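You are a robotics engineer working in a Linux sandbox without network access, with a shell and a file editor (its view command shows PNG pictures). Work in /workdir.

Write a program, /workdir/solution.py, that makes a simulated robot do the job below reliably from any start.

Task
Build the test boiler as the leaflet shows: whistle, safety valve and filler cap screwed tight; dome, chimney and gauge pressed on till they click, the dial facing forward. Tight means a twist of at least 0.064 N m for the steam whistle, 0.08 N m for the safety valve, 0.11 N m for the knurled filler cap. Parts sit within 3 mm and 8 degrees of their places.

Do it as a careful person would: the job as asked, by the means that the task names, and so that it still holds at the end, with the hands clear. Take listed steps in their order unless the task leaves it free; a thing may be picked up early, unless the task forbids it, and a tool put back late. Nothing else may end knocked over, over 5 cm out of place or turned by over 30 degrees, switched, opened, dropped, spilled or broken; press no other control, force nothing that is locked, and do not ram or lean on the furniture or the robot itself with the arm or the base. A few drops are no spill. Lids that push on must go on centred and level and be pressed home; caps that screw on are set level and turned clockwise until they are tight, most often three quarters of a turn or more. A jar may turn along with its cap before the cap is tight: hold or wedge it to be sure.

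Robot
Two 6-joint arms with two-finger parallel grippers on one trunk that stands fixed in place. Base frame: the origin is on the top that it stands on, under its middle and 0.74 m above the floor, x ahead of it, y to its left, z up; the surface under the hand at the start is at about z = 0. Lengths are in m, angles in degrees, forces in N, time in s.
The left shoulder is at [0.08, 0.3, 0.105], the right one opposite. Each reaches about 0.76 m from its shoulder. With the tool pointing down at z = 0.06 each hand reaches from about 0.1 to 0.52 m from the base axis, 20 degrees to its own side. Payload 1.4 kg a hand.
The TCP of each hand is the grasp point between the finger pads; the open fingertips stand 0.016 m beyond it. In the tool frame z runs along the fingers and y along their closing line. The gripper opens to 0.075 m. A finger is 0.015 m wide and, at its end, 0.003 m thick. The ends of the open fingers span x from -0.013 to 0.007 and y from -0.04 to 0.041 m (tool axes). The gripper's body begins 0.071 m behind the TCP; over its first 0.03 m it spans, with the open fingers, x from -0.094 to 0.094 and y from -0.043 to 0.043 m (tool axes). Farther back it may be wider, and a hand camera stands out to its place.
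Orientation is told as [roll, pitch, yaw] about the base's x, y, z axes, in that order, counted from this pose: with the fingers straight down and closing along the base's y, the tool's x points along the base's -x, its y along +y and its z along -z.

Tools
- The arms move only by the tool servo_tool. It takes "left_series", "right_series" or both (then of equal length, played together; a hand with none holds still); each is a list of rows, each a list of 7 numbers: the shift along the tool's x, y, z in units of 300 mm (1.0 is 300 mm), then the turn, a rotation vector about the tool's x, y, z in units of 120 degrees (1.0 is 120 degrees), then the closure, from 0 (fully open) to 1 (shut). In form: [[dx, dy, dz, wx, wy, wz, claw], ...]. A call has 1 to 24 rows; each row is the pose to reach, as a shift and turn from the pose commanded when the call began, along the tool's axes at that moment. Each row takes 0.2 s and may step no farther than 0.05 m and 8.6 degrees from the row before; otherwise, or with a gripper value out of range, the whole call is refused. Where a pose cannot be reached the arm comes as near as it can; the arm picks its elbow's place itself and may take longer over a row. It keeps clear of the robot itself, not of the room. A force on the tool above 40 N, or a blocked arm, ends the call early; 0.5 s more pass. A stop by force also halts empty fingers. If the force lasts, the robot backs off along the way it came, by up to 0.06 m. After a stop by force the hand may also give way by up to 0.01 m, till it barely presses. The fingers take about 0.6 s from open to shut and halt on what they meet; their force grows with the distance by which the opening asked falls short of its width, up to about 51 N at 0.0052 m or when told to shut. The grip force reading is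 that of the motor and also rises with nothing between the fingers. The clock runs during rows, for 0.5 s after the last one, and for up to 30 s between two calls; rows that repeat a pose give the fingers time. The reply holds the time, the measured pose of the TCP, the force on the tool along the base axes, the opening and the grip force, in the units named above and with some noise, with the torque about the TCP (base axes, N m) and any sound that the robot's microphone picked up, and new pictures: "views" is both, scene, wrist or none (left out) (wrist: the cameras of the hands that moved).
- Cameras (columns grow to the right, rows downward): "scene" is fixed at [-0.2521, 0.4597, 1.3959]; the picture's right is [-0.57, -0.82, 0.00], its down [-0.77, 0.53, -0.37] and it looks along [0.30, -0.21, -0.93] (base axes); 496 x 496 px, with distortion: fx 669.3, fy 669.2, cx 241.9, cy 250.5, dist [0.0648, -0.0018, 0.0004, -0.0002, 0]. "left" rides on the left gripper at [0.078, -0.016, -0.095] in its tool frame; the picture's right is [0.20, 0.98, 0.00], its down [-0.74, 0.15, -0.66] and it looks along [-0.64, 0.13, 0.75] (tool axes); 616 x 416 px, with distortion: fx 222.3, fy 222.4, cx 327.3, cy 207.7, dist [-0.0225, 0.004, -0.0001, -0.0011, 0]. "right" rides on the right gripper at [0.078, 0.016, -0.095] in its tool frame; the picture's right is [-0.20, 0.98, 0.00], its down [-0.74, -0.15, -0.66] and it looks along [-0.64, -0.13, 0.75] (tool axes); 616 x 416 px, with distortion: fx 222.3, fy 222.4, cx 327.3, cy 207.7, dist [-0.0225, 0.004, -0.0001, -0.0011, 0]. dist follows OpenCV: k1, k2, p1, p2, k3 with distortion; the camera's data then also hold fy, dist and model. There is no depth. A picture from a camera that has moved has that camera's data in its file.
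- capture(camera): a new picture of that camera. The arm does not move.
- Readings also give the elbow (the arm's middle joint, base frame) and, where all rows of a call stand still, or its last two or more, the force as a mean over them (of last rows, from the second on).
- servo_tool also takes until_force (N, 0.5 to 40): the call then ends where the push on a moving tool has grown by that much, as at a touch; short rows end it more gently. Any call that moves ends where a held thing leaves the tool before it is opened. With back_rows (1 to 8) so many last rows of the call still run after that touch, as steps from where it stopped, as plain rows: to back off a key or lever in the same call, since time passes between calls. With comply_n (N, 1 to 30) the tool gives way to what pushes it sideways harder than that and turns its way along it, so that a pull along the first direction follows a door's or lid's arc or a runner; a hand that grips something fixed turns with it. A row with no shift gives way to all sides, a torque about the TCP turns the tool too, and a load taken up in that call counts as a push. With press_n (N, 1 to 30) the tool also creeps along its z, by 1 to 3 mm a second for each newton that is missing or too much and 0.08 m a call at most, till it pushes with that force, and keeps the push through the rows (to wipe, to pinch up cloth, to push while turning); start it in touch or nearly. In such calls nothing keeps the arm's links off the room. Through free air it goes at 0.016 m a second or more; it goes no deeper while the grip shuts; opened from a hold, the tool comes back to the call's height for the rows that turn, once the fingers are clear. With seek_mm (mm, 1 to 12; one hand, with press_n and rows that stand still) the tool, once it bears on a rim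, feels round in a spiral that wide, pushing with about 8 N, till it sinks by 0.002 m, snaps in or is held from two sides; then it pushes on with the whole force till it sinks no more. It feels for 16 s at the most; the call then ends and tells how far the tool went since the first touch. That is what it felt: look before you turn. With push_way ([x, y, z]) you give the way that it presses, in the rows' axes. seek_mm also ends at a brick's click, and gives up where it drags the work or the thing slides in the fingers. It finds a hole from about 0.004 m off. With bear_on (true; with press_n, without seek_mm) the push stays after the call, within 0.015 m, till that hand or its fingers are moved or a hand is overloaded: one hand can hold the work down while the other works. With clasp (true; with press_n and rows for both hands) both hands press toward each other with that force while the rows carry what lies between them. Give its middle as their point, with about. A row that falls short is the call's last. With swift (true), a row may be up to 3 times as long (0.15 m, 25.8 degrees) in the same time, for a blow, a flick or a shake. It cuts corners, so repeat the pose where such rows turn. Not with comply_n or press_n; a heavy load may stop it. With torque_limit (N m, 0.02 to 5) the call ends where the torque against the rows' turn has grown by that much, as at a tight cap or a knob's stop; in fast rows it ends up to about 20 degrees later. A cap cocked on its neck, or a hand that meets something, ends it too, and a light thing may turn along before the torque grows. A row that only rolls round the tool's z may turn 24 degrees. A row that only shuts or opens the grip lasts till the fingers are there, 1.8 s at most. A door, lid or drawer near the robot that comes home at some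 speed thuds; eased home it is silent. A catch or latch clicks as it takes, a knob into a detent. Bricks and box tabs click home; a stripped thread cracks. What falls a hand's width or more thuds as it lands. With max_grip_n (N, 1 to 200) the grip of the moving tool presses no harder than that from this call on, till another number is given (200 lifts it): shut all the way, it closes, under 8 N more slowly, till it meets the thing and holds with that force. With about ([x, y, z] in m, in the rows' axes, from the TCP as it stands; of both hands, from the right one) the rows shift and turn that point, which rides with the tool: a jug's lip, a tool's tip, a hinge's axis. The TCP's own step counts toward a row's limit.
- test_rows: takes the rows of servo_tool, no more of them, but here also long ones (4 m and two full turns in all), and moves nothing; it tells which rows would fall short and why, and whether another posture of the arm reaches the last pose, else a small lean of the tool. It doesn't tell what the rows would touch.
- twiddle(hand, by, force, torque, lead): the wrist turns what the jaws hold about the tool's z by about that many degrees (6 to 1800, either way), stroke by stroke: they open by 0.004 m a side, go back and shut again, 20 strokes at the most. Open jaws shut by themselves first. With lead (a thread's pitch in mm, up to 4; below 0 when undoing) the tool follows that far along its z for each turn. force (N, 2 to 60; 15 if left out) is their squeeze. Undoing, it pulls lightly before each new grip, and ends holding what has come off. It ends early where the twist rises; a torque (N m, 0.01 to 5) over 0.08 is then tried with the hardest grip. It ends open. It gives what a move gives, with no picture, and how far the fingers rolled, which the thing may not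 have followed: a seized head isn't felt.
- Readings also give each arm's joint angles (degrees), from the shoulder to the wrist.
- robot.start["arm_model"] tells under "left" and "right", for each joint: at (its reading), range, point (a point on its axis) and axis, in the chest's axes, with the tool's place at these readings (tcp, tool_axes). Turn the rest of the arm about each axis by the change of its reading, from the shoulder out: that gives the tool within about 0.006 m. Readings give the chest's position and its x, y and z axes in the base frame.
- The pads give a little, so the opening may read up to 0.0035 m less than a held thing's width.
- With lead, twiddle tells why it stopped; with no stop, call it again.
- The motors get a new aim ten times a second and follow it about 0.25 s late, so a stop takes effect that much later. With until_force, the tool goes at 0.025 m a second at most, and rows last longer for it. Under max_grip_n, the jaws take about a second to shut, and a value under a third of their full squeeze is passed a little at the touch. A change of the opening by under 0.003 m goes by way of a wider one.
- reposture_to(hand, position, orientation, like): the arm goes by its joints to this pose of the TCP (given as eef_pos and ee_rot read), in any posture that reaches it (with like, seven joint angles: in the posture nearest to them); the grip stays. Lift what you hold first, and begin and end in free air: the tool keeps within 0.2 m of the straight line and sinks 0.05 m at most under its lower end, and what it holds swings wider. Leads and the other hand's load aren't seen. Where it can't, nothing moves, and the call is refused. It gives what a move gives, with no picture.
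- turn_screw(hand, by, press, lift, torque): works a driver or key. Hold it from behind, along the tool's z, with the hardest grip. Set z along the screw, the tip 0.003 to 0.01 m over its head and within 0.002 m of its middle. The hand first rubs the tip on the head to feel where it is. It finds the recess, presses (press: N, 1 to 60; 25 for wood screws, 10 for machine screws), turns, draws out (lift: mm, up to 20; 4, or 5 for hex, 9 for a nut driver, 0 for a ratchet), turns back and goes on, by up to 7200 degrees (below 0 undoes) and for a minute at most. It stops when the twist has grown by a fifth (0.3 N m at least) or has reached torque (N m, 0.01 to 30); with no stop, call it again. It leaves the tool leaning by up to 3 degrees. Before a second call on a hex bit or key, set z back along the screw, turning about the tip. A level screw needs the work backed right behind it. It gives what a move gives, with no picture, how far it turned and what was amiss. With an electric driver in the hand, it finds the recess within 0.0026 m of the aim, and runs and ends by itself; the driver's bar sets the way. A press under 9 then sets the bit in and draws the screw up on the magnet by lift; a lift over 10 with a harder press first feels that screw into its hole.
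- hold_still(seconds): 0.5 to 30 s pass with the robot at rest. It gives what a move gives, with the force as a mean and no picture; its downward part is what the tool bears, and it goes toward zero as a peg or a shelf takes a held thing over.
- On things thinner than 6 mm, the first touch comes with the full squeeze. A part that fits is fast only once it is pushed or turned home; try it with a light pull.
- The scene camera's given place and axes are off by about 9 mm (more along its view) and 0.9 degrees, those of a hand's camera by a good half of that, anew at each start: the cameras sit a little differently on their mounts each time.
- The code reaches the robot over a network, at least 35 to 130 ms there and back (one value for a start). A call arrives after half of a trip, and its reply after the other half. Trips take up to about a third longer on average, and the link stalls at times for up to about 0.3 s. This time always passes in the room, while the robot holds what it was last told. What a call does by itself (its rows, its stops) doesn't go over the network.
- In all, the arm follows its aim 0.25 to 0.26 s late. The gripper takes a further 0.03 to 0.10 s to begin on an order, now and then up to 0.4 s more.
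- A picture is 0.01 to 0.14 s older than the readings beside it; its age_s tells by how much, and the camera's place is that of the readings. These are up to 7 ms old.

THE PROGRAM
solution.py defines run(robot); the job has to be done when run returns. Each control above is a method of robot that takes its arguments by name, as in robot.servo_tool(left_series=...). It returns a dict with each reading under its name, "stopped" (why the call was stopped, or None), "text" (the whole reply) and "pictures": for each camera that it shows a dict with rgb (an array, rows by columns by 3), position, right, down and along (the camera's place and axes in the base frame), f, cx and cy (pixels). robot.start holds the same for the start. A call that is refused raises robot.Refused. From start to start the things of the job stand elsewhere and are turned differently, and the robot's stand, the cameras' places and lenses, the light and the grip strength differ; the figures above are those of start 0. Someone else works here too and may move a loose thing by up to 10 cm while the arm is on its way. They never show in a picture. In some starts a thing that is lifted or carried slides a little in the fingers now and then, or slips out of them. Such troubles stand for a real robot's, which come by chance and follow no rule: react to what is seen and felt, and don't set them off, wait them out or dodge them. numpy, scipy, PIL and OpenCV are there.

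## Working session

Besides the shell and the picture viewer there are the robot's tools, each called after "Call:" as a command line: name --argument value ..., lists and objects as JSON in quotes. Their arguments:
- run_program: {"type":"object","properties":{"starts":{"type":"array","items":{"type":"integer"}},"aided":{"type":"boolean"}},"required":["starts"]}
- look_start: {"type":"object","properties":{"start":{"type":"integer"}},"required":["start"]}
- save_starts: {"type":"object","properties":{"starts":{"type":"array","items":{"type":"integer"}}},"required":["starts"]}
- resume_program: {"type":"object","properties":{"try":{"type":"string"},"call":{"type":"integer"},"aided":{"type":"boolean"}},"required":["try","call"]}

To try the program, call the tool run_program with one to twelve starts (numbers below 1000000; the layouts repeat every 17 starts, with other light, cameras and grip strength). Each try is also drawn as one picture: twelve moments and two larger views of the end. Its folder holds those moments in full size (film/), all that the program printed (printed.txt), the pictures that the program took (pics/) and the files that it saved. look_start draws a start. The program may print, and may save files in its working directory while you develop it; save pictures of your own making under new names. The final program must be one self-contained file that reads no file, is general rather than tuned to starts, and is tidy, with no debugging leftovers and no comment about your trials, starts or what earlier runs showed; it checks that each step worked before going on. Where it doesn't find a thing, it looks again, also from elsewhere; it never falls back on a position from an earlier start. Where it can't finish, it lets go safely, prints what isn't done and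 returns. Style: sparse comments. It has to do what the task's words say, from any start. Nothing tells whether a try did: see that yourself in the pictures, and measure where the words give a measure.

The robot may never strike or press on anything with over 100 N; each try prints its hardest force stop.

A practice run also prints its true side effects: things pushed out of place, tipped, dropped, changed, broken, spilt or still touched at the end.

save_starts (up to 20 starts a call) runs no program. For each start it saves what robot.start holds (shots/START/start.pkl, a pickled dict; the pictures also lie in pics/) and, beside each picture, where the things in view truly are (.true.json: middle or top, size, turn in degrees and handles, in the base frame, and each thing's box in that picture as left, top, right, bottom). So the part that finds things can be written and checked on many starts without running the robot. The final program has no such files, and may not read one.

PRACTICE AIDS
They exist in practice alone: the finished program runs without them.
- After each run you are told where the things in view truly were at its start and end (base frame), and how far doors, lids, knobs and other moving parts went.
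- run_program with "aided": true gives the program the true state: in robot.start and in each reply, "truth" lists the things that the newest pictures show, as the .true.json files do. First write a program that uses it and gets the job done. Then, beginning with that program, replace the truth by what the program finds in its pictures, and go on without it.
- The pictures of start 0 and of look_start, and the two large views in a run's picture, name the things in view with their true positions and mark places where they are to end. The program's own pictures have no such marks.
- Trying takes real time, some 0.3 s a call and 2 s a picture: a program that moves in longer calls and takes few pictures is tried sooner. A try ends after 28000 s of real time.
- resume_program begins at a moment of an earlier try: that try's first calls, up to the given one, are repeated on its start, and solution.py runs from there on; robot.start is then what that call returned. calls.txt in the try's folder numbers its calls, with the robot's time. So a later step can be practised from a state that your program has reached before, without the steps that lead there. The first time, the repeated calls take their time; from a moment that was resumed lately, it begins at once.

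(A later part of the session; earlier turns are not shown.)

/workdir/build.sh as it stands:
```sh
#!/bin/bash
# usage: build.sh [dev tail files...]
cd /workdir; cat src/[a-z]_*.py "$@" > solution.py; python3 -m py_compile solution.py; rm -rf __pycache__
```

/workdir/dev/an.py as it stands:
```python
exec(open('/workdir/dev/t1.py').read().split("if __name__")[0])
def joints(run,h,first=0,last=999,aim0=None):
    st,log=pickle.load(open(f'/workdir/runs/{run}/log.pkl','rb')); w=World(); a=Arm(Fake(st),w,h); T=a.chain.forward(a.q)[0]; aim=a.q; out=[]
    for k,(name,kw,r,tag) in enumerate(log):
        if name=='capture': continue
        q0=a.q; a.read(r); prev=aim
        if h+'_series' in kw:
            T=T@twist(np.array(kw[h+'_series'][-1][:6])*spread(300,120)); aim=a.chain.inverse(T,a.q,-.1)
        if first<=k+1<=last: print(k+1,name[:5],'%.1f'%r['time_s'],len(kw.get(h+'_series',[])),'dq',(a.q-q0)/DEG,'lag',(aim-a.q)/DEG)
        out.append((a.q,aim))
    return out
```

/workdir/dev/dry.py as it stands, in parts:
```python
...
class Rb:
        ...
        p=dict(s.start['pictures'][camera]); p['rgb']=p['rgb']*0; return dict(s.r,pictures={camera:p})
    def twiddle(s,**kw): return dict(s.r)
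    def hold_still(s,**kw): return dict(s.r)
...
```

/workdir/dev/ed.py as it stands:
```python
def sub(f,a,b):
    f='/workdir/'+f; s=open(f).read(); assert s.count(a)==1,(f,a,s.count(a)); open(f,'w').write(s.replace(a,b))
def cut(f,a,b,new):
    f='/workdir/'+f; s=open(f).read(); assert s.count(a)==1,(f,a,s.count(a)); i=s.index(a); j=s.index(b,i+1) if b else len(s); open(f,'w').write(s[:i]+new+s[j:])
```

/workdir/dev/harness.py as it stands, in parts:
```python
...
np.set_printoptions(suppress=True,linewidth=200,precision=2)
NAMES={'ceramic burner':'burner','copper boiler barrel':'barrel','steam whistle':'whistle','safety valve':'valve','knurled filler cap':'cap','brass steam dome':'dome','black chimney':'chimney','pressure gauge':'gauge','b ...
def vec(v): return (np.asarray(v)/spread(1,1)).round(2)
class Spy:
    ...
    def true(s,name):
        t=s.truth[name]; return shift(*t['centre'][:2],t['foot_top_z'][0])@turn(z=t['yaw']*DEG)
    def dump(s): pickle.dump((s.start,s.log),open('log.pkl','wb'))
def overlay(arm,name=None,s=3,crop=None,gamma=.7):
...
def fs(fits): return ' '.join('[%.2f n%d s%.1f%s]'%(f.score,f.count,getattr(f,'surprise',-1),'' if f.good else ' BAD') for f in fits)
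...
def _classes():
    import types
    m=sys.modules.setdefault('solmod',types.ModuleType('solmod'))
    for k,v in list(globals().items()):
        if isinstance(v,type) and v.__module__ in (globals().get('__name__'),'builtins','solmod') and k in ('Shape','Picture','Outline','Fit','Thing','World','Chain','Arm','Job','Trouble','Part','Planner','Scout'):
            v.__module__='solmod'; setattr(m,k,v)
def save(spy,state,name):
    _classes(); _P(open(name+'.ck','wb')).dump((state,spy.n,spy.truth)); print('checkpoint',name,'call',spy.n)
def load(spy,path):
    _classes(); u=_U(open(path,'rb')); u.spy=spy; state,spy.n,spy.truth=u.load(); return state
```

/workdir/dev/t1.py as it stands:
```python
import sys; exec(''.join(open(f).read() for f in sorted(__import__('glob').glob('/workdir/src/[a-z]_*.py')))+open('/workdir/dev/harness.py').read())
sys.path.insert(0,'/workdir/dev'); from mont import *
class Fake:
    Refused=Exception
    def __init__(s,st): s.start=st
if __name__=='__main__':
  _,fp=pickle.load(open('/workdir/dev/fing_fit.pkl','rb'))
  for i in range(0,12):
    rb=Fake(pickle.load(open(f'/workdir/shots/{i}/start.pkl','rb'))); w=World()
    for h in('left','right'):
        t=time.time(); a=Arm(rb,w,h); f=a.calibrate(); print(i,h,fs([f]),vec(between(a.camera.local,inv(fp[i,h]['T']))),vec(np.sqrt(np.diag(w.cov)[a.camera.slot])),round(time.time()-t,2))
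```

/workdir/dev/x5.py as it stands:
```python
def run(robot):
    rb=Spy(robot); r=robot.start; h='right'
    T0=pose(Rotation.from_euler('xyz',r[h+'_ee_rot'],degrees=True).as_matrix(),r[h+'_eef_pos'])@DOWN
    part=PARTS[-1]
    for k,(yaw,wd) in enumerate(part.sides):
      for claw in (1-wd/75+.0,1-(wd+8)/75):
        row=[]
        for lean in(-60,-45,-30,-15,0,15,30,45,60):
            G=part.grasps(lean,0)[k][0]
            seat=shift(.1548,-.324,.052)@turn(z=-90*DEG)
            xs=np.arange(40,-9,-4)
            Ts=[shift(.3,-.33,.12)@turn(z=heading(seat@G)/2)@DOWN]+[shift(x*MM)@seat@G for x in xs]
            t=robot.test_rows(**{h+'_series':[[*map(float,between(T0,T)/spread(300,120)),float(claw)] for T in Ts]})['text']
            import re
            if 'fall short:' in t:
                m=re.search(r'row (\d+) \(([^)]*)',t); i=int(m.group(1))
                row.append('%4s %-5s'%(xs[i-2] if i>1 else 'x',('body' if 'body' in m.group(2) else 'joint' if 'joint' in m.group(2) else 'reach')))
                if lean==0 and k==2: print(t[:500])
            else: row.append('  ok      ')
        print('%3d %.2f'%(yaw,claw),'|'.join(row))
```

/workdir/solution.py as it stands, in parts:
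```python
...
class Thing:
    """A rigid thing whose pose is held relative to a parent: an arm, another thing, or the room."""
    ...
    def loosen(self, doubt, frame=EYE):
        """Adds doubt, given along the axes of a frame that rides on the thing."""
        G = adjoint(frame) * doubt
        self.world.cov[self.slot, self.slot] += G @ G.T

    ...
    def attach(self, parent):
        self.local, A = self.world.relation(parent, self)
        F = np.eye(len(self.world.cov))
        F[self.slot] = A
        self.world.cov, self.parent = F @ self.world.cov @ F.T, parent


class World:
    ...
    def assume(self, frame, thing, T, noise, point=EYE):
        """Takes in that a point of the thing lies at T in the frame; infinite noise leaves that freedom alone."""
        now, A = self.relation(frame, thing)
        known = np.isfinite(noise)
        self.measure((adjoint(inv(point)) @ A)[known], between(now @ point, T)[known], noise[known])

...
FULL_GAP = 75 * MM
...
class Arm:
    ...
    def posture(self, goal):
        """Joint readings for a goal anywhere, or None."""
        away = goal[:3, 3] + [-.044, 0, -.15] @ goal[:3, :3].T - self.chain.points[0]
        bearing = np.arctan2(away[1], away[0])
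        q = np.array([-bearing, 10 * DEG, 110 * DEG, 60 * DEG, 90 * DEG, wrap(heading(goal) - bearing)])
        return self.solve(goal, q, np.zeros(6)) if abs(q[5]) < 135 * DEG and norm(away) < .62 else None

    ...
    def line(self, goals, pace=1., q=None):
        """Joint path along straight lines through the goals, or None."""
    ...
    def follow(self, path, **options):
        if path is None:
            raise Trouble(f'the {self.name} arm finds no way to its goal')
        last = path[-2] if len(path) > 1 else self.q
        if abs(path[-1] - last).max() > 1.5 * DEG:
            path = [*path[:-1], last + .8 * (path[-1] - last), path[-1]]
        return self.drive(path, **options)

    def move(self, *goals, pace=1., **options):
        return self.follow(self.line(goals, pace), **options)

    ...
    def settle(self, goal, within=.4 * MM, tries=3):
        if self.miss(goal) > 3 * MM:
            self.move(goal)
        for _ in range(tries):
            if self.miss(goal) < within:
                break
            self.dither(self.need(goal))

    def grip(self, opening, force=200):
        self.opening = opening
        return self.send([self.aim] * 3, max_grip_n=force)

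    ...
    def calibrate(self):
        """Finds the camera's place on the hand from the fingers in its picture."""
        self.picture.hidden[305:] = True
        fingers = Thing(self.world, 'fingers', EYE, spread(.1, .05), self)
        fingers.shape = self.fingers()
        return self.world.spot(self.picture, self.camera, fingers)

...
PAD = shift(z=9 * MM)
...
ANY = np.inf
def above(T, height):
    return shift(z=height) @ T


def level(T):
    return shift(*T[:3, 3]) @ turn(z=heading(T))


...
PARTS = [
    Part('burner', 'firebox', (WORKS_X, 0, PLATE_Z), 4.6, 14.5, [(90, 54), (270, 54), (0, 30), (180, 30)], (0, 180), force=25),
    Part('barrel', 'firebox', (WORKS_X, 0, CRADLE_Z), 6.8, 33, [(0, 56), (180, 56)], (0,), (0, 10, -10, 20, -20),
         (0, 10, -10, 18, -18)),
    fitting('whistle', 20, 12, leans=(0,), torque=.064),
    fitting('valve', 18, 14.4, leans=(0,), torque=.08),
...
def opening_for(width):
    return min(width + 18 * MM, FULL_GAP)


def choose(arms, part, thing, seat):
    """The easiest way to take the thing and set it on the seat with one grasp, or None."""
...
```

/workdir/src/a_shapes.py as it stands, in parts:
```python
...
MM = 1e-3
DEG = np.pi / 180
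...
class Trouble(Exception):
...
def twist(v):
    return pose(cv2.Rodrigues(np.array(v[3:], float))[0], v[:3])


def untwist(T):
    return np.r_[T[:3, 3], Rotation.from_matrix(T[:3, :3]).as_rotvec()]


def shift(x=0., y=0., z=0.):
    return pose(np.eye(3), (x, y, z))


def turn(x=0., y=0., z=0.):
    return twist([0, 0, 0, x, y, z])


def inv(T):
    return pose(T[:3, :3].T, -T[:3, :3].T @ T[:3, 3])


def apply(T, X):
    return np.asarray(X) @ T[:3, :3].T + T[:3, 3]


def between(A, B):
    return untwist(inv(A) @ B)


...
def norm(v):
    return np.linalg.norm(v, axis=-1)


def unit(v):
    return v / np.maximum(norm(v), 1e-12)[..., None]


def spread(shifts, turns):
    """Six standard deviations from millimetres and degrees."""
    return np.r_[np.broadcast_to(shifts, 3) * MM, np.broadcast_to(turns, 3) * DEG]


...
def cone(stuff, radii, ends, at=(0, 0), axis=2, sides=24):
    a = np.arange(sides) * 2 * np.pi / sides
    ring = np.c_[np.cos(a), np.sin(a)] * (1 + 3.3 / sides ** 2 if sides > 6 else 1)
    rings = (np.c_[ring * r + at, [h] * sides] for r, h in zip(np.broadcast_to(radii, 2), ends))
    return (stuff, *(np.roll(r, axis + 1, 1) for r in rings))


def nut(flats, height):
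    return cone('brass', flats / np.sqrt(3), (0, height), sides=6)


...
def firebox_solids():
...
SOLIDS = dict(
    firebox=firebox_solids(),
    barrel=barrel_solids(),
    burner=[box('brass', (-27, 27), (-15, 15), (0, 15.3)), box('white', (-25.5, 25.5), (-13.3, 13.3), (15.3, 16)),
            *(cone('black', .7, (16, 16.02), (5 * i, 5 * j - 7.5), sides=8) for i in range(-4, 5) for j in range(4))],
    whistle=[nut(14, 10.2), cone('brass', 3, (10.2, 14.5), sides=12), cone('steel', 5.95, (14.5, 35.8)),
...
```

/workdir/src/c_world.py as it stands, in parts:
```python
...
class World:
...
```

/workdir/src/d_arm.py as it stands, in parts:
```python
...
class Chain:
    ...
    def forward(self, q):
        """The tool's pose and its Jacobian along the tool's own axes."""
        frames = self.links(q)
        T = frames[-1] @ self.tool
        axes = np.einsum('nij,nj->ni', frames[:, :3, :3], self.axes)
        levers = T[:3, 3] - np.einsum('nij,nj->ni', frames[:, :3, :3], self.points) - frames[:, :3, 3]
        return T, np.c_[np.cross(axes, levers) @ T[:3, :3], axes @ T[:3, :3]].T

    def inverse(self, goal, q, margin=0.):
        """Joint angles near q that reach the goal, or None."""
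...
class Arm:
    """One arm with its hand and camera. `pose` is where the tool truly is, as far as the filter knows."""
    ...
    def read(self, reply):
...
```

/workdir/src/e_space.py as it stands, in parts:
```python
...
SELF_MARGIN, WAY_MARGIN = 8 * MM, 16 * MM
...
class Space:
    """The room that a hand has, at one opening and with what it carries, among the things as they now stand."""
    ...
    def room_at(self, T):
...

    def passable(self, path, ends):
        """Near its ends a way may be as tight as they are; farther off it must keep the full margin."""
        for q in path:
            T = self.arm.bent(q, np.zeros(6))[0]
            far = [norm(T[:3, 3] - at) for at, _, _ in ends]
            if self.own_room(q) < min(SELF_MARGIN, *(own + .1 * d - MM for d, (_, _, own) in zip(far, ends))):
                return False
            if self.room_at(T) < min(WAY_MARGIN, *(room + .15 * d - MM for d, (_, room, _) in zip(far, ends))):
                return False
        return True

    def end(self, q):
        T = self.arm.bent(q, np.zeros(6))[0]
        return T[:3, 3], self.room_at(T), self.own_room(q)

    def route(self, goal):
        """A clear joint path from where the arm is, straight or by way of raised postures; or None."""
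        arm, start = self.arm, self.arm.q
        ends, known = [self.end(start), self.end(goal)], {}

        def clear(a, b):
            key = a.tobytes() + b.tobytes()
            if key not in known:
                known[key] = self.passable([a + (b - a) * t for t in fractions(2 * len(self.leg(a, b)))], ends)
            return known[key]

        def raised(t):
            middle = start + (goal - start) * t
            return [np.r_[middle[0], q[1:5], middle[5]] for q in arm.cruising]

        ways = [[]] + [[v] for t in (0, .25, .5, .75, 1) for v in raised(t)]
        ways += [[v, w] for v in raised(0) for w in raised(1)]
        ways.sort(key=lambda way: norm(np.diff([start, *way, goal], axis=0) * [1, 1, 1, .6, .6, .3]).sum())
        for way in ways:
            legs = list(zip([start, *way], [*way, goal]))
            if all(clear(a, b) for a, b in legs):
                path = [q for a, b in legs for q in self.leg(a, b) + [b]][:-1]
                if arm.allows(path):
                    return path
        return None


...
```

```bash
cd /workdir && python3 - <<'E'
import pickle
o=pickle.load(open('runs/013_start5/reach.pkl','rb'))
print([x[6] for x in o if 'fall short:' in x[6]][3])
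E
cat dev/g4.py | head -14
```

```text
left hand would fall short: row 15, 16, 17, 18, 19, 20, 21, 22 (row 15: the arm would meet the robot's body; short by 0.008 m and 0.0 degrees; no clear posture reaches the last pose from here)
exec(open('/workdir/dev/sfit.py').read())
from scipy.optimize import least_squares
D=pickle.load(open('/tmp/D.pkl','rb')); N=[d for d in D if d['near'] and 'take' not in d['why']]
def prep(N):
    T=np.array([d['T'] for d in N]); sg=np.array([1 if d['h']=='left' else -1 for d in N])
    sh=np.array([apply(d['L'][0],d['pts'][1]) for d in N]); el=np.array([apply(d['L'][1],d['pts'][2]) for d in N]); ba=np.array([d['pts'][0]*[1,1,0] for d in N])
    return T,sg,sh,el,ba,np.array(['body' in d['why'] for d in N])
T,sg,sh,el,ba,hit=prep(N)
def seg(P,a,b):
    ab=(b-a)[:,None]; t=np.clip(((P-a[:,None])*ab).sum(2)/(ab*ab).sum(2),0,1); return norm(P-a[:,None]-t[...,None]*ab)
def hand(S,T,sg): return np.einsum('nij,nkj->nki',T[:,:3,:3],S[None,:,:3]*np.c_[sg*0+1,sg,sg*0+1][:,None])+T[:,None,:3,3]
def dist(x,full=False):
    x=x*MM; S=x[8:].reshape(-1,4); P=hand(S,T,sg); side=unit(np.cross([0,0,1],sh-ba))
    d=np.stack([seg(P,sh-side*x[6],sh+side*x[6])-x[0], seg(P,sh,el)-x[1], seg(P,ba,ba+[0,0,x[3]])-x[2], seg(P,ba+[0,-x[7],x[5]],ba+[0,x[7],x[5]])-x[4]],2)-S[None,:,3:4]
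```

```bash
cd /workdir && python3 - <<'E'
exec(open('dev/ed.py').read())
cut('dev/x5.py',"                m=re.search","            else:","""                m=re.search(r'\\(row (\\d+): ([^;]*)',t); i=int(m.group(1))
                row.append('%4s %-5s'%(xs[i-2] if i>1 else 'x',('body' if 'body' in m.group(2) else 'joint' if 'joint' in m.group(2) else 'reach')))
""")
E
./build.sh dev/harness.py dev/x5.py
```

```text
(no output)
```

Call:
run_program --starts '[5]' --aided true

```text
start 5: the program ran to its end; ended at 3 s after 72 calls; force stops 0; side effects: none; picture: runs/015_start5/film.png
truly, at the start (base frame, m): ceramic burner middle [0.135, 0.043, 0.012], turned -92.0 degrees; copper boiler barrel middle [0.211, 0.09, 0.042], turned -92.0 degrees; steam whistle middle [0.167, -0.429, 0.024], turned -112.0 degrees; safety valve middle [0.142, -0.49, 0.02], turned -112.0 degrees; knurled filler cap middle [0.118, -0.551, 0.014], turned -112.0 degrees; brass steam dome middle [0.238, -0.457, 0.018], turned -112.0 degrees; black chimney middle [0.213, -0.518, 0.04], turned -112.0 degrees; pressure gauge middle [0.188, -0.58, 0.027], turned -112.0 degrees; blue sock middle [0.4, 0.269, 0.003], its own corners (two of the hem, then the upper outer ends) [[0.219, 0.313, 0.006], [0.394, 0.185, 0.002], [0.594, 0.284, 0.003], [0.557, 0.35, 0.006]], the middle of its top edge [0.372, 0.281, 0.002], 100% lying open; blue sock middle [0.4, 0.386, 0.003], its own corners (two of the hem, then the upper outer ends) [[0.219, 0.43, 0.006], [0.394, 0.302, 0.002], [0.594, 0.401, 0.003], [0.557, 0.467, 0.006]], the middle of its top edge [0.372, 0.398, 0.002], 100% lying open; shallow white tray middle [0.178, -0.504, 0.007], turned -112.0 degrees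; yellow duster middle [0.562, 0.124, 0.019], its own corners [[0.654, 0.187, 0.015], [0.647, 0.08, 0.003], [0.454, 0.065, 0.005], [0.603, 0.225, 0.015]], 30% lying open; shallow cream tray middle [0.179, 0.092, 0.007], turned -92.0 degrees; boiler firebox middle [0.185, -0.205, 0.03], turned -90.0 degrees
truly, at the end (base frame, m): ceramic burner middle [0.135, 0.043, 0.012], turned -92.0 degrees; copper boiler barrel middle [0.211, 0.09, 0.042], turned -92.0 degrees; steam whistle middle [0.167, -0.429, 0.024], turned -112.0 degrees; safety valve middle [0.142, -0.49, 0.02], turned -112.0 degrees; knurled filler cap middle [0.118, -0.551, 0.014], turned -112.0 degrees; brass steam dome middle [0.238, -0.457, 0.018], turned -112.0 degrees; black chimney middle [0.213, -0.518, 0.04], turned -112.0 degrees; pressure gauge middle [0.188, -0.58, 0.027], turned -112.0 degrees; blue sock middle [0.4, 0.269, 0.003], its own corners (two of the hem, then the upper outer ends) [[0.219, 0.313, 0.006], [0.394, 0.185, 0.002], [0.594, 0.284, 0.003], [0.557, 0.35, 0.006]], the middle of its top edge [0.372, 0.281, 0.002], 100% lying open; blue sock middle [0.4, 0.386, 0.003], its own corners (two of the hem, then the upper outer ends) [[0.219, 0.43, 0.006], [0.394, 0.302, 0.002], [0.594, 0.401, 0.003], [0.557, 0.467, 0.006]], the middle of its top edge [0.372, 0.398, 0.002], 100% lying open; shallow white tray middle [0.178, -0.504, 0.007], turned -112.0 degrees; yellow duster middle [0.562, 0.124, 0.019], its own corners [[0.654, 0.187, 0.015], [0.647, 0.08, 0.003], [0.454, 0.065, 0.005], [0.603, 0.225, 0.015]], 30% lying open; shallow cream tray middle [0.179, 0.092, 0.007], turned -92.0 degrees; boiler firebox middle [0.185, -0.205, 0.03], turned -90.0 degrees
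 90 0.59   40 body |  40 body |  40 body |  40 body |  20 body |  -4 body |  ok      |  40 joint|  40 joint
 90 0.48   40 body |  40 body |  40 body |  40 body |  20 body |  -4 body |  ok      |  40 joint|  40 joint
270 0.59   40 joint|  40 joint|  40 joint|  40 joint|  40 body |  40 body |  40 body |  40 body |  40 body 
270 0.48   40 joint|  40 joint|  40 joint|  40 joint|  40 body |  40 body |  40 body |  40 body |  40 body 
  0 0.84   40 joint|  40 joint|  24 body |  20 body |  16 body |  12 body |   4 body |   0 body |  -4 body 
  0 0.73   40 joint|  40 joint|  24 body |  20 body |  16 body |  12 body |   4 body |   0 body |  -4 body 
180 0.84   40 joint|  40 joint|  40 joint|  16 body |  20 body |  20 body |  20 body |  24 body |  24 body 
180 0.73   40 joint|  40 joint|  40 joint|  16 body |  20 body |  20 body |  20 body |  24 body |  24 body
```

```bash
cd /workdir && cat > dev/k1.py <<'E'
exec(open('/workdir/dev/an.py').read())
X=[];Y=[];Ym=[]
for run in('009_start0','010_start0','011_start0'):
    st,log=pickle.load(open(f'/workdir/runs/{run}/log.pkl','rb')); h='left'
    w=World(); a=Arm(Fake(st),w,h); T=a.chain.forward(a.q)[0]
    for k,(name,kw,r,tag) in enumerate(log):
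        if name!='servo_tool': continue
        a.read(r)
        if 'as far as' in r['text'] or r['stopped']: break
        if h+'_series' in kw:
            T=T@twist(np.array(kw[h+'_series'][-1][:6])*spread(300,120)); aim=a.chain.inverse(T,a.q,-.1)
        Tn,J=a.chain.forward(a.q); R=Tn[:3,:3]
        f=lambda F: -J.T@np.r_[R.T@F,R.T@np.array(r[h+'_moment'])]
        X.append(aim-a.q); Y.append(f(np.array(r[h+'_wrist_force']))); Ym.append(f(np.array(r.get(h+'_mean force',r[h+'_wrist_force']))))
X,Y,Ym=map(np.array,(X,Y,Ym)); print(len(X))
for YY in(Y,Ym):
  for j in range(6):
    c=np.polyfit(X[:,j],YY[:,j],1); res=YY[:,j]-np.polyval(c,X[:,j]); print(j,c,'res Nm %.3f deg %.2f'%(res.std(),res.std()/c[0]/DEG),'lag sd %.2f'%(X[:,j].std()/DEG))
for x,y in list(zip(X,Ym))[-22:]: print(x/DEG,y)
E
python3 dev/k1.py
```

```text
91
0 [11.2  0. ] res Nm 0.123 deg 0.63 lag sd 0.50
1 [39.14  0.22] res Nm 0.693 deg 1.01 lag sd 1.07
2 [52.71  0.06] res Nm 0.419 deg 0.46 lag sd 1.06
3 [ 2.1  -0.01] res Nm 0.380 deg 10.36 lag sd 1.60
4 [-7.59  0.02] res Nm 0.138 deg -1.04 lag sd 0.81
5 [ 6.01 -0.  ] res Nm 0.052 deg 0.49 lag sd 0.77
0 [10.05 -0.  ] res Nm 0.122 deg 0.69 lag sd 0.50
1 [38.28  0.23] res Nm 0.681 deg 1.02 lag sd 1.07
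2 [49.9   0.06] res Nm 0.374 deg 0.43 lag sd 1.06
3 [ 3.02 -0.01] res Nm 0.401 deg 7.60 lag sd 1.60
4 [-7.16  0.02] res Nm 0.128 deg -1.02 lag sd 0.81
5 [ 5.86 -0.  ] res Nm 0.053 deg 0.52 lag sd 0.77
[-0.11 -0.34  0.27 -0.17 -0.4  -0.38] [-0.05  0.05  0.31  0.09  0.08 -0.07]
[ 0.03 -0.17  0.19 -0.27  0.   -0.13] [-0.05  0.01  0.05  0.    0.01  0.01]
[ 0.17  0.14 -0.1  -0.33 -0.13  0.09] [ 0.13 -0.14 -0.45 -0.16 -0.15  0.03]
[-0.08 -0.39  0.34 -0.19 -0.43  0.06] [-0.01  0.08  0.19  0.12  0.03 -0.04]
[-0.22 -0.02  0.01 -0.32 -0.26 -0.3 ] [-0.08  0.04  0.1   0.05 -0.02  0.05]
[-0.27 -0.27  0.19 -0.09 -0.39  0.19] [-0.03 -0.01  0.17  0.18  0.05 -0.03]
[ 0.    0.03 -0.08 -0.17 -0.19 -0.19] [-0.08 -0.01 -0.04 -0.04  0.06 -0.  ]
[ 0.07  0.12 -0.17 -0.09 -0.12 -0.02] [-0.12 -0.05 -0.39 -0.23  0.12  0.02]
[ 0.06 -0.04 -0.17 -0.06 -0.14  0.05] [ 0.08 -0.04 -0.27 -0.2  -0.11  0.05]
[ 0.01 -0.02  0.06 -0.26 -0.19 -0.04] [-0.03 -0.07 -0.18 -0.01  0.01 -0.01]
[ 0.04 -0.06  0.01 -0.14 -0.21  0.  ] [-0.03  0.05  0.14  0.04  0.03 -0.01]
[ 0.43 -0.81  0.86 -0.81  0.84  0.94] [ 0.17  0.08  0.69  0.41 -0.05  0.03]
[-0.4   0.74 -1.13  0.8  -0.94 -0.84] [-0.15 -0.28 -1.02 -0.59  0.15 -0.11]
[-0.56 -1.05  1.1  -1.04 -0.59 -0.87] [-0.21  0.19  0.8   0.39  0.15 -0.03]
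[-0.5  -0.8   0.92 -0.86  1.13 -0.85] [-0.28  0.13  0.72  0.46  0.28 -0.03]
[-0.17  1.52  2.08 -4.22  1.18  1.2 ] [-0.38  2.78  2.69 -0.12  0.08  0.06]
[ 0.24  3.01  2.78 -6.1   1.15  1.1 ] [-0.36  4.4   3.89 -0.42 -0.09  0.05]
[-0.15  2.29  1.66 -4.41  0.1  -0.24] [ 0.01  2.89  2.04 -0.82 -0.1  -0.11]
[-0.53  3.6   2.4  -6.17 -0.64 -0.91] [-0.21  4.56  3.32 -0.96 -0.04 -0.16]
[-0.48  4.25  2.84 -6.66 -0.93 -0.85] [-0.23  4.83  3.56 -0.92 -0.04 -0.14]
[-0.13  3.76  2.95 -6.56 -0.04  0.37] [ 0.49  3.55  3.53 -1.97  0.27 -0.11]
[-0.6  -0.63 -1.58  1.12 -0.16 -1.01] [-0.12 -0.35 -0.61  0.03  0.29 -0.11]
```

```bash
cd /workdir && cat > dev/k1.py <<'E'
exec(open('/workdir/dev/an.py').read())
D=[]
for run in('009_start0','010_start0','011_start0'):
    st,log=pickle.load(open(f'/workdir/runs/{run}/log.pkl','rb')); h='left'
    w=World(); a=Arm(Fake(st),w,h); T=a.chain.forward(a.q)[0]
    for k,(name,kw,r,tag) in enumerate(log):
        if name!='servo_tool': continue
        a.read(r)
        if 'as far as' in r['text'] or r['stopped']: break
        if h+'_series' in kw:
            T=T@twist(np.array(kw[h+'_series'][-1][:6])*spread(300,120)); aim=a.chain.inverse(T,a.q,-.1)
        Tn,J=a.chain.forward(a.q); R=Tn[:3,:3]; Jb=np.vstack([R@J[:3],R@J[3:]])
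        D.append((-np.linalg.inv(Jb.T)*(aim-a.q),np.r_[r.get(h+'_mean force',r[h+'_wrist_force']),r[h+'_moment']],aim-a.q))
A=np.array([d[0] for d in D]); Y=np.array([d[1] for d in D])
for nm,s in(('force',slice(0,3)),('mom',slice(3,6))):
    K=np.linalg.lstsq(A[:,s].reshape(-1,6),Y[:,s].ravel(),rcond=None)[0]; print(nm,K,(A@K-Y).std(0),Y.std(0))
K=np.linalg.lstsq(A[:,:3].reshape(-1,6),Y[:,:3].ravel(),rcond=None)[0]
for a,y in list(zip(A,Y))[-14:]: print(a@K,y)
E
python3 dev/k1.py
```

```text
force [ 15.29  28.24   8.8   30.02 -58.66   2.02] [0.74 0.79 1.5  0.63 0.82 0.06] [1.67 2.49 5.26 0.3  0.36 0.08]
mom [ -6.23  16.1  -14.95   0.46   3.53   2.71] [1.18 1.81 5.61 0.24 0.16 0.04] [1.67 2.49 5.26 0.3  0.36 0.08]
[ 0.02  0.1   0.02 -0.13  0.09  0.  ] [-0.4   1.   -0.3   0.    0.02 -0.01]
[-0.09  0.04  0.58 -0.13  0.16  0.  ] [-0.3  -0.1  -0.7   0.   -0.02  0.01]
[ 0.04  0.02  0.29 -0.16  0.16  0.  ] [ 0.1  -0.3   0.4   0.01 -0.01  0.  ]
[ 1.7   0.04  2.3   0.99  0.37 -0.03] [ 2.27  0.11  1.23 -0.07  0.07 -0.03]
[-1.4  -1.58 -2.52 -0.15 -1.17 -0.06] [-1.71 -2.41 -1.94  0.06  0.    0.  ]
[ 1.94  0.85  2.81 -1.07  0.3   0.05] [ 2.22  0.54  1.6  -0.04  0.03  0.06]
[1.76 0.5  2.1  0.13 1.47 0.11] [ 2.58  0.79  0.6  -0.06  0.    0.07]
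[-3.13 -4.58 12.27 -0.04  1.   -0.22] [-1.2  -4.61 13.06  0.83 -0.93 -0.26]
[-6.23 -7.92 18.47 -0.09  0.62 -0.35] [-3.73 -7.98 20.86  1.41 -1.52 -0.4 ]
[-4.28 -6.4  13.29 -0.4  -0.11 -0.27] [-4.3  -6.8  14.6   0.88 -1.07 -0.19]
[-6.1  -9.87 19.04 -0.89 -0.87 -0.42] [ -5.4  -10.7   22.     1.46  -1.68  -0.33]
[ -7.13 -10.99  21.    -1.05  -1.26  -0.5 ] [ -5.6  -11.    23.     1.52  -1.77  -0.36]
[-6.79 -9.52 20.5  -0.76 -0.4  -0.44] [-6.37 -5.1  25.92 -0.74 -1.42 -0.16]
[ 1.7   0.64 -3.6   0.22  0.    0.07] [ 0.84 -0.84 -2.54  0.03 -0.03  0.07]
```

```bash
cd /workdir
cat > build.sh <<'E'
#!/bin/bash
# usage: build.sh [dev tail files...]; without arguments: the final program (no #DBG lines)
cd /workdir
if [ $# -eq 0 ]; then cat src/[a-z]_*.py | grep -v '#DBG' > solution.py; else cat src/[a-z]_*.py "$@" > solution.py; fi
python3 -m py_compile solution.py; rm -rf __pycache__
E
python3 - <<'E'
exec(open('dev/ed.py').read())
sub('src/a_shapes.py',"""    return cone('brass', flats / np.sqrt(3), (0, height), sides=6)""","""    stuff, *rings = cone('brass', flats / np.sqrt(3), (0, height), sides=6)
    return (stuff, *(apply(turn(z=90 * DEG), ring) for ring in rings))""")
sub('src/a_shapes.py',"""    firebox=firebox_solids(),
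""","""    leaflet=[('white', *(np.array([[x, -96, 0], [x, 96, 0], [x, 38, 265]], float) for x in (-210, 210)))],
    firebox=firebox_solids(),
""")
sub('dev/harness.py',"'boiler firebox':'firebox'","'boiler firebox':'firebox','boiler leaflet':'leaflet'")
sub('src/e_space.py',"""    def route(self, goal):""","""    def lobby(self, goal, q, rise=(55, 40, 28, 20, 14)):
        \"\"\"The roomiest pose nearby that a clear straight line joins to the goal; straight above it if that will do.\"\"\"
        ends, best, best_value = [self.end(q)], None, -np.inf
        ways = [np.array([0, 0, 1.]), -goal[:3, 2]] + [unit(side * goal[:3, 0] + [0, 0, up]) for up in (1, .3, 0) for side in (1, -1)]
        for rank, way in enumerate(ways):
            for length in rise:
                T = shift(*way * length * MM) @ goal
                path = self.arm.line([T], 3, q)
                if path is not None and self.passable(path, ends):
                    value = min(self.room_at(T), WAY_MARGIN) - 2 * MM * min(rank, 2)
                    if value > best_value:
                        best, best_value = T, value
                    break
            if best_value > WAY_MARGIN - 4 * MM:
                break
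        if best is None:
            raise Trouble(f'the {self.arm.name} hand has no room')
        return best

    def route(self, goal):""")
E
cat > src/h_step.py <<'E'
# ---------------------------------------------------------------- one part, from its tray to its place

class Step:
    def __init__(self, job, part, plan):
        self.job, self.world, self.part = job, job.world, part
        self.thing, self.base = job.things[part.name], job.things[part.base]
        self.arm, self.grasp, self.width, self.spin = plan.arm, plan.grasp, plan.width, plan.spin

    def seat(self):
        return self.part.seat @ turn(z=self.spin)

    def target(self, height):
        """The tool's pose that puts the held thing this high over its seat."""
        return above(self.base.pose @ self.seat(), height) @ inv(self.thing.local)

    def offset(self):
        return between(self.base.pose @ self.seat(), self.thing.pose)

    def look(self):
        fits = self.arm.look(self.base, self.thing)
        dbg(self, 'look', fs(fits), 'off', vec(self.offset()), 'hand', vec(untwist(self.thing.local @ self.grasp)) if self.arm.load else '')  #DBG
        return fits

    def fetch(self):
        arm, thing = self.arm, self.thing
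        arm.grip(opening_for(self.width))
        space = Space(arm, arm.gap)
        goal = level(thing.pose) @ self.grasp
        lobby = inv(goal) @ space.lobby(goal, arm.posture(goal), (70, 55, 40, 28))
        self.job.travel(arm, goal @ lobby)
        for share in (1, .55, .2):
            if share < 1:
                arm.move(level(thing.pose) @ self.grasp @ shift(*lobby[:3, 3] * share))
            fits = arm.look(thing)
            dbg(self, 'approach', fs(fits), vec(between(arm.pose, level(thing.pose) @ self.grasp)))  #DBG
        arm.move(level(thing.pose) @ self.grasp, pace=.3)
        arm.settle(level(thing.pose) @ self.grasp, .8 * MM)
        fits = arm.look(thing)
        dbg(self, 'at', fs(fits), vec(between(arm.pose, level(thing.pose) @ self.grasp)))  #DBG
        arm.grip(0, self.part.force)
        thing.attach(arm)
        arm.load = thing
        contact = self.grasp @ PAD
        thing.loosen(spread((.3, 3, .3), (2, .7, 3)), contact)
        self.world.assume(arm, thing, PAD, spread((ANY, .3, ANY), (.4, ANY, ANY if self.part.round else .4)), contact)
        fits = arm.look(thing)
        dbg(self, 'held', fs(fits), vec(untwist(thing.local @ self.grasp)))  #DBG
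        arm.move(above(arm.pose, 25 * MM), pace=.5)

    def bring(self):
        arm = self.arm
        space = Space(arm, arm.gap, self.thing)
        goal = self.target(self.part.depth + 4 * MM)
        self.job.travel(arm, space.lobby(goal, arm.posture(goal), (28, 20, 14, 8, 4)))
        self.look()

    def align(self):
        height = self.part.depth + 3 * MM
        self.arm.move(self.target(height + 3 * MM), pace=.5)
        self.look()
        for _ in range(4):
            self.arm.settle(self.target(height), .3 * MM)
            self.look()
            if norm(self.offset()[:2]) < .4 * MM:
                break

    def lower(self, height):
        self.arm.move(self.target(height), pace=.06, free=False)
        dbg(self, 'lowered', vec(self.offset()))  #DBG
        self.look()

    def release(self):
        arm, thing = self.arm, self.thing
        thing.attach(self.base)
        thing.loosen(spread(.5, .7))
        thing.ground = 'wood'
        arm.load = None
        arm.grip(min(self.width + 9 * MM, FULL_GAP))
        arm.move(Space(arm, arm.gap).lobby(arm.pose, arm.q, (70, 55, 40, 28)), pace=.5, free=False)
        self.look()


E
cat > src/i_job.py <<'E'
# ---------------------------------------------------------------- the job

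class Job:
    def __init__(self, robot):
        self.robot, self.world = robot, World()
        self.things = self.world.things
        self.arms = [Arm(robot, self.world, name) for name in ('left', 'right')]
        for arm in self.arms:
            arm.calibrate()

    def travel(self, arm, goal):
        q = arm.posture(goal)
        arm.follow(None if q is None else Space(arm, arm.gap, arm.load).route(q))
        dbg(arm, 'travelled', vec(between(arm.pose, goal)))  #DBG

    def plan(self, part):
        plan = choose(self.arms, part, self.things[part.name], self.things[part.base].pose @ part.seat)
        if plan is None:
            raise Trouble(f'no arm can take the {part.name} to its place')
        return Step(self, part, plan)
E
cat >> dev/harness.py <<'E'
LINES=[]
def dbg(who,*a):
    arm=who if isinstance(who,Arm) else getattr(who,'arm',None)
    head='n%d t%.0f %s g%.1f F%s'%(arm.robot.n,arm.reply['time_s'],arm.name[0],arm.gap/MM,arm.force.round().astype(int)) if arm else ''
    LINES.append(' '.join(map(str,(head,)+a)))
    if arm: arm.robot.tag=a[0]
def flush(): open('dbg.txt','w').write('\n'.join(LINES)+'\n')
def truly(rb,*ns): dbg(None,'TRUE',*['%s %s yaw %s tilt %s z %s |'%(n,rb.truth[n]['centre'],rb.truth[n]['yaw'],rb.truth[n]['tilt'],rb.truth[n]['foot_top_z']) for n in ns])
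def aided_job(robot):
    rb=Spy(robot); job=Job(rb); w=job.world
    for n in SOLIDS:
        if n in rb.truth: w.things[n]=Thing(w,n,rb.true(n),spread((3,3,.2),(.05,.05,2)),ground='table' if n in('firebox','leaflet') else 'tray')
    return rb,job
def extra(r):
    return [l for l in r['text'].split('\n') if not l.startswith(('left_','right_','chest','time_s','left joints','right joints'))]
E
sed -i "s/'Planner','Scout')/'Planner','Scout','Step','Plan','Space')/" dev/harness.py
cat > dev/x6.py <<'E'
def run(robot):
    rb,job=aided_job(robot)
    try:
        for part in PARTS[:2]:
            s=job.plan(part); dbg(s,'plan',part.name,vec(untwist(s.grasp)),s.spin/DEG)
            s.fetch(); truly(rb,part.name); s.bring(); s.align(); overlay(s.arm,part.name+'_hover'); save(rb,(job,s),part.name+'_hover')
            s.lower(-1*MM); truly(rb,part.name,'firebox'); s.release(); truly(rb,part.name,'firebox'); overlay(s.arm,part.name+'_done')
            save(rb,(job,s),part.name+'_done')
    finally: rb.dump(); flush()
E
python3 - <<'E'
exec(open('/workdir/dev/ed.py').read())
sub('dev/dry.py',"    def twiddle","    def test_rows(s,**kw): return dict(text='ok')\n    def twiddle")
E
./build.sh dev/harness.py dev/x6.py && time python3 dev/dry.py 0 && cat /tmp/dbg.txt | cut -c1-200
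```

```text
checkpoint burner_hover call 21
checkpoint burner_done call 26
checkpoint barrel_hover call 47Traceback (most recent call last):
  File "/workdir/dev/dry.py", line 23, in <module>
    os.chdir('/tmp'); run(Rb()); print('dry ok')
                      ~~~^^^^^^
  File "<string>", line 1178, in run
  File "<string>", line 1089, in release
  File "<string>", line 865, in lobby
solmod.Trouble: the left hand has no room

real	0m14.124s
user	0m24.858s
sys	0m1.154s
```

```bash
cd /workdir && python3 - <<'E'
exec(open('dev/ed.py').read())
sub('src/e_space.py',"def passable(self, path, ends):","def passable(self, path, ends, growth=.15):")
sub('src/e_space.py',"room + .15 * d - MM","room + growth * d - MM")
sub('src/e_space.py',"own + .1 * d - MM","own + growth * d / 2 - MM")
sub('src/e_space.py',"""        ends, best, best_value = [self.end(q)], None, -np.inf
""","""        at, room, own = self.end(q)
        ends, best, best_value = [(at, min(room, 5 * MM), own)], None, -np.inf
""")
sub('src/e_space.py',"self.passable(path, ends):\n                    value","self.passable(path, ends, 0):\n                    value")
E
./build.sh dev/harness.py dev/x6.py && time python3 dev/dry.py 0 && cat /tmp/dbg.txt | cut -c1-200
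```

```text
checkpoint burner_hover call 21
checkpoint burner_done call 26
checkpoint barrel_hover call 47
checkpoint barrel_done call 52
dry ok
n0 t0 l g75.1 F[ 0  0 -1] plan burner [  0.    0.   23.5 180.   -0.    0. ] 180.0
n3 t0 l g48.0 F[ 0  0 -1] travelled [-0.2  0.7  0.3 -0.1 -0.1 -0.1]
n4 t0 l g48.0 F[ 0  0 -1] approach [0.00 n556 s0.0 BAD] [-0.32  0.82 70.3  -0.1  -0.1  -0.1 ]
n6 t0 l g48.0 F[ 0  0 -1] approach [0.00 n607 s0.0 BAD] [ 0.    0.3  38.9  -0.01  0.01 -0.1 ]
n8 t0 l g48.0 F[ 0  0 -1] approach [0.00 n649 s0.0 BAD] [ 0.1  0.2 14.2 -0.   0.  -0. ]
n10 t0 l g48.0 F[ 0  0 -1] at [0.00 n673 s0.0 BAD] [ 0.1   0.2   0.2  -0.01  0.01  0.  ]
n12 t0 l g0.0 F[ 0  0 -1] held [0.00 n469 s0.0 BAD] [0.06 0.   0.17 0.   0.   0.  ]
 TRUE burner [0.133, 0.445, 0.012] yaw -90.0 tilt 0 z [0.004, 0.02] |
n16 t0 l g0.0 F[ 0  0 -1] travelled [-0.03 -0.02 -0.3  -0.1  -0.03  0.11]
n17 t0 l g0.0 F[ 0  0 -1] look [0.00 n913 s0.0 BAD] [0.00 n469 s0.0 BAD] off [ 0.04  0.02 36.3   0.1  -0.03  0.11] hand [0.06 0.   0.17 0.   0.   0.  ]
n19 t0 l g0.0 F[ 0  0 -1] look [0.00 n862 s0.0 BAD] [0.00 n469 s0.0 BAD] off [-0.16  0.08 10.6   0.01 -0.01  0.  ] hand [0.06 0.   0.17 0.   0.   0.  ]
n21 t0 l g0.0 F[ 0  0 -1] look [0.00 n966 s0.0 BAD] [0.00 n469 s0.0 BAD] off [ 0.14 -0.12  7.6   0.   -0.01  0.1 ] hand [0.06 0.   0.17 0.   0.   0.  ]
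n22 t0 l g0.0 F[ 0  0 -1] lowered [-0.06 -0.02 -0.99  0.01 -0.01  0.  ]
n23 t0 l g0.0 F[ 0  0 -1] look [0.00 n946 s0.0 BAD] [0.00 n435 s0.0 BAD] off [-0.06 -0.02 -0.99  0.01 -0.01  0.  ] hand [0.06 0.   0.17 0.   0.   0.  ]
 TRUE burner [0.133, 0.445, 0.012] yaw -90.0 tilt 0 z [0.004, 0.02] | firebox [0.185, 0.195, 0.03] yaw -90.0 tilt 0 z [0.0, 0.06] |
n26 t0 l g39.0 F[ 0  0 -1] look [0.00 n1331 s0.0 BAD] [0.00 n528 s0.0 BAD] off [-0.06 -0.02 -0.99  0.01 -0.01  0.  ] hand 
 TRUE burner [0.133, 0.445, 0.012] yaw -90.0 tilt 0 z [0.004, 0.02] | firebox [0.185, 0.195, 0.03] yaw -90.0 tilt 0 z [0.0, 0.06] |
n26 t0 l g39.0 F[ 0  0 -1] plan barrel [  0.     2.78  41.56 162.    -0.     0.  ] 0.0
n30 t0 l g74.0 F[ 0  0 -1] travelled [-0.    0.3   0.13 -0.08  0.02 -0.09]
n31 t0 l g74.0 F[ 0  0 -1] approach [0.00 n1452 s0.0 BAD] [ -0.01 -21.23  66.74  -0.08   0.02  -0.09]
n33 t0 l g74.0 F[ 0  0 -1] approach [0.00 n1520 s0.0 BAD] [ -0.01 -11.79  36.68   0.01  -0.01   0.  ]
n35 t0 l g74.0 F[ 0  0 -1] approach [0.00 n1375 s0.0 BAD] [-0.11 -4.19 13.29  0.   -0.01 -0.  ]
n37 t0 l g74.0 F[ 0  0 -1] at [0.00 n1201 s0.0 BAD] [-0.01  0.14 -0.03  0.01 -0.01 -0.  ]
n39 t0 l g0.0 F[ 0  0 -1] held [0.00 n731 s0.0 BAD] [-0.04  0.    0.07  0.   -0.01  0.  ]
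 TRUE barrel [0.207, 0.495, 0.042] yaw -90.0 tilt 0 z [0.004, 0.08] |
n42 t0 l g0.0 F[ 0  0 -1] travelled [-0.09  0.04 -0.15  0.01  0.05 -0.09]
n43 t0 l g0.0 F[ 0  0 -1] look [0.00 n544 s0.0 BAD] [0.00 n731 s0.0 BAD] off [ 0.07 -0.02 18.65 -0.01  0.02 -0.1 ] hand [-0.04  0.    0.07  0.   -0.01  0.  ]
n45 t0 l g0.0 F[ 0  0 -1] look [0.00 n546 s0.0 BAD] [0.00 n731 s0.0 BAD] off [-0.02  0.18 12.75 -0.    0.02  0.01] hand [-0.04  0.    0.07  0.   -0.01  0.  ]
n47 t0 l g0.0 F[ 0  0 -1] look [0.00 n527 s0.0 BAD] [0.00 n731 s0.0 BAD] off [-0.02  0.08  9.65 -0.01  0.02  0.1 ] hand [-0.04  0.    0.07  0.   -0.01  0.  ]
n48 t0 l g0.0 F[ 0  0 -1] lowered [-0.03 -0.12 -0.95 -0.01  0.02 -0.1 ]
n49 t0 l g0.0 F[ 0  0 -1] look [0.00 n512 s0.0 BAD] [0.00 n731 s0.0 BAD] off [-0.03 -0.12 -0.95 -0.01  0.02 -0.1 ] hand [-0.04  0.    0.07  0.   -0.01  0.  ]
 TRUE barrel [0.207, 0.495, 0.042] yaw -90.0 tilt 0 z [0.004, 0.08] | firebox [0.185, 0.195, 0.03] yaw -90.0 tilt 0 z [0.0, 0.06] |
n52 t0 l g65.0 F[ 0  0 -1] look [0.00 n486 s0.0 BAD] [0.00 n1186 s0.0 BAD] off [-0.03 -0.12 -0.95 -0.01  0.02 -0.1 ] hand 
 TRUE barrel [0.207, 0.495, 0.042] yaw -90.0 tilt 0 z [0.004, 0.08] | firebox [0.185, 0.195, 0.03] yaw -90.0 tilt 0 z [0.0, 0.06] |
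real	0m14.396s
user	0m26.108s
sys	0m1.181s
```

Call:
run_program --starts '[0]' --aided true

```text
start 0: the program crashed; ended at 123 s after 228 calls; force stops 0; side effects: none; picture: runs/016_start0/film.png
truly, at the start (base frame, m): ceramic burner middle [0.133, 0.445, 0.012], turned -90.0 degrees; copper boiler barrel middle [0.207, 0.495, 0.042], turned -90.0 degrees; steam whistle middle [0.141, -0.021, 0.024], turned -95.0 degrees; safety valve middle [0.136, -0.087, 0.02], turned -95.0 degrees; knurled filler cap middle [0.131, -0.153, 0.014], turned -95.0 degrees; brass steam dome middle [0.217, -0.027, 0.018], turned -95.0 degrees; black chimney middle [0.211, -0.093, 0.04], turned -95.0 degrees; pressure gauge middle [0.206, -0.159, 0.027], turned -95.0 degrees; boiler leaflet middle [0.427, 0.205, 0.133], turned -90.0 degrees; boiler firebox middle [0.185, 0.195, 0.03], turned -90.0 degrees; shallow cream tray middle [0.175, 0.495, 0.007], turned -90.0 degrees; shallow white tray middle [0.174, -0.09, 0.007], turned -95.0 degrees; yellow duster middle [0.562, 0.524, 0.019], its own corners [[0.654, 0.587, 0.015], [0.647, 0.48, 0.003], [0.454, 0.465, 0.005], [0.603, 0.625, 0.015]], 30% lying open; blue sock middle [0.4, 0.669, 0.003], its own corners (two of the hem, then the upper outer ends) [[0.219, 0.713, 0.006], [0.394, 0.585, 0.002], [0.594, 0.684, 0.003], [0.557, 0.75, 0.006]], the middle of its top edge [0.372, 0.681, 0.002], 100% lying open
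truly, at the end (base frame, m): ceramic burner middle [0.185, 0.205, 0.02], turned 89.0 degrees; copper boiler barrel middle [0.207, 0.495, 0.042], turned -90.0 degrees; steam whistle middle [0.141, -0.021, 0.024], turned -95.0 degrees; safety valve middle [0.136, -0.087, 0.02], turned -95.0 degrees; knurled filler cap middle [0.131, -0.153, 0.014], turned -95.0 degrees; brass steam dome middle [0.217, -0.027, 0.018], turned -95.0 degrees; black chimney middle [0.211, -0.093, 0.04], turned -95.0 degrees; pressure gauge middle [0.206, -0.159, 0.027], turned -95.0 degrees; boiler firebox middle [0.185, 0.195, 0.03], turned -90.0 degrees; boiler leaflet middle [0.427, 0.205, 0.133], turned -90.0 degrees; shallow cream tray middle [0.175, 0.495, 0.007], turned -90.0 degrees; shallow white tray middle [0.174, -0.09, 0.007], turned -95.0 degrees
checkpoint burner_hover call 33
checkpoint burner_done call 38
Traceback (most recent call last):
  File "solution.py", line 1178, in run
    s.fetch(); truly(rb,part.name); s.bring(); s.align(); overlay(s.arm,part.name+'_hover'); save(rb,(job,s),part.name+'_hover')
    ~~~~~~~^^
  File "solution.py", line 1041, in fetch
    self.job.travel(arm, goal @ lobby)
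    ~~~~~~~~~~~~~~~^^^^^^^^^^^^^^^^^^^
  File "solution.py", line 1106, in travel
    arm.follow(None if q is None else Space(arm, arm.gap, arm.load).route(q))
    ~~~~~~~~~~^^^^^^^^^^^^^^^^^^^^^^^^^^^^^^^^^^^^^^^^^^^^^^^^^^^^^^^^^^^^^^^
  File "solution.py", line 735, in follow
    raise Trouble(f'the {self.name} arm finds no way to its goal')
solmod.Trouble: the left arm finds no way to its goal
```

```bash
cd /workdir && cat runs/016_start0/dbg.txt | cut -c1-200
```

```text
n0 t0 l g75.1 F[ 0  0 -1] plan burner [  0.    0.   23.5 180.   -0.    0. ] 180.0
n3 t6 l g48.0 F[2 2 2] travelled [ 0.2  -0.39 -0.9   0.41 -0.19 -0.1 ]
n4 t6 l g48.0 F[2 2 2] approach [0.34 n592 s1.1 BAD] [-0.04 -0.89 69.1   0.41 -0.19 -0.1 ]
n6 t8 l g48.0 F[1 0 2] approach [0.40 n668 s1.3 BAD] [-0.8  -0.57 37.2   0.11 -0.31 -0.1 ]
n8 t10 l g48.0 F[ 0 -1  1] approach [0.45 n718 s1.5] [-13.07   7.97  13.88  -0.3   -3.55   1.4 ]
n12 t22 l g48.0 F[0 0 0] at [0.46 n672 s2.0] [-0.18  1.27 -0.77  0.91 -0.36 -0.34]
n14 t24 l g29.3 F[ 0  1 -1] held [0.47 n654 s1.1] [ 0.04  0.16 -1.01  0.22 -0.52 -0.23]
 TRUE burner [0.134, 0.445, 0.036] yaw -90.0 tilt 0 z [0.028, 0.045] |
n18 t36 l g29.3 F[ 2 -1  1] travelled [-0.74  0.76 -1.04 -0.08 -0.35 -0.46]
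n19 t36 l g29.3 F[ 2 -1  1] look [0.56 n1058 s1.5] [0.52 n645 s1.4] off [ 7.18 -9.27 36.34 -1.05 -0.32  0.46] hand [-0.09  0.19 -0.72  0.42 -0.42 -0.32]
n21 t38 l g29.3 F[0 1 1] look [0.55 n1061 s1.5] [0.51 n645 s1.0] off [ 2.03 -0.75  9.47 -0.45 -0.78 -0.04] hand [-0.18  0.21 -0.56  0.57 -0.38 -0.37]
n25 t55 l g29.3 F[ 1 -1 -1] look [0.54 n1054 s2.4] [0.52 n647 s0.8] off [-1.23 -0.42  7.64 -0.02 -0.05 -0.16] hand [-0.19  0.23 -0.55  0.7  -0.3  -0.39]
n29 t70 l g29.3 F[ 0  0 -1] look [0.54 n1069 s1.1] [0.53 n648 s0.7] off [-0.88  0.12  7.73  0.11 -0.12  0.02] hand [-0.22  0.24 -0.52  0.81 -0.24 -0.39]
n33 t86 l g29.3 F[ 0 -1  0] look [0.54 n1026 s1.3] [0.53 n647 s0.6] off [-0.15 -0.02  7.71  0.   -0.07 -0.09] hand [-0.23  0.25 -0.5   0.92 -0.19 -0.4 ]
n34 t89 l g29.3 F[0 1 5] lowered [ 0.15  0.48  0.1   0.04  0.05 -0.  ]
n35 t89 l g29.3 F[0 1 5] look [0.52 n1019 s1.9] [0.54 n618 s0.8] off [-0.16  0.06  0.18  0.07  0.01 -0.04] hand [-0.29  0.26 -0.42  0.99 -0.19 -0.4 ]
 TRUE burner [0.185, 0.205, 0.021] yaw 90.0 tilt 1 z [0.012, 0.029] | firebox [0.185, 0.195, 0.03] yaw -90.0 tilt 0 z [0.0, 0.06] |
n38 t94 l g39.2 F[ 0 -1 -2] look [0.54 n1315 s1.4] [0.63 n565 s1.7] off [-0.09  0.04 -0.44  0.13 -0.25 -0.4 ] hand 
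 TRUE burner [0.185, 0.205, 0.02] yaw 89.0 tilt 0 z [0.012, 0.028] | firebox [0.185, 0.195, 0.03] yaw -90.0 tilt 0 z [0.0, 0.06] |
n38 t94 l g39.2 F[ 0 -1 -2] plan barrel [  0.     2.78  41.56 162.    -0.     0.  ] 0.0
```

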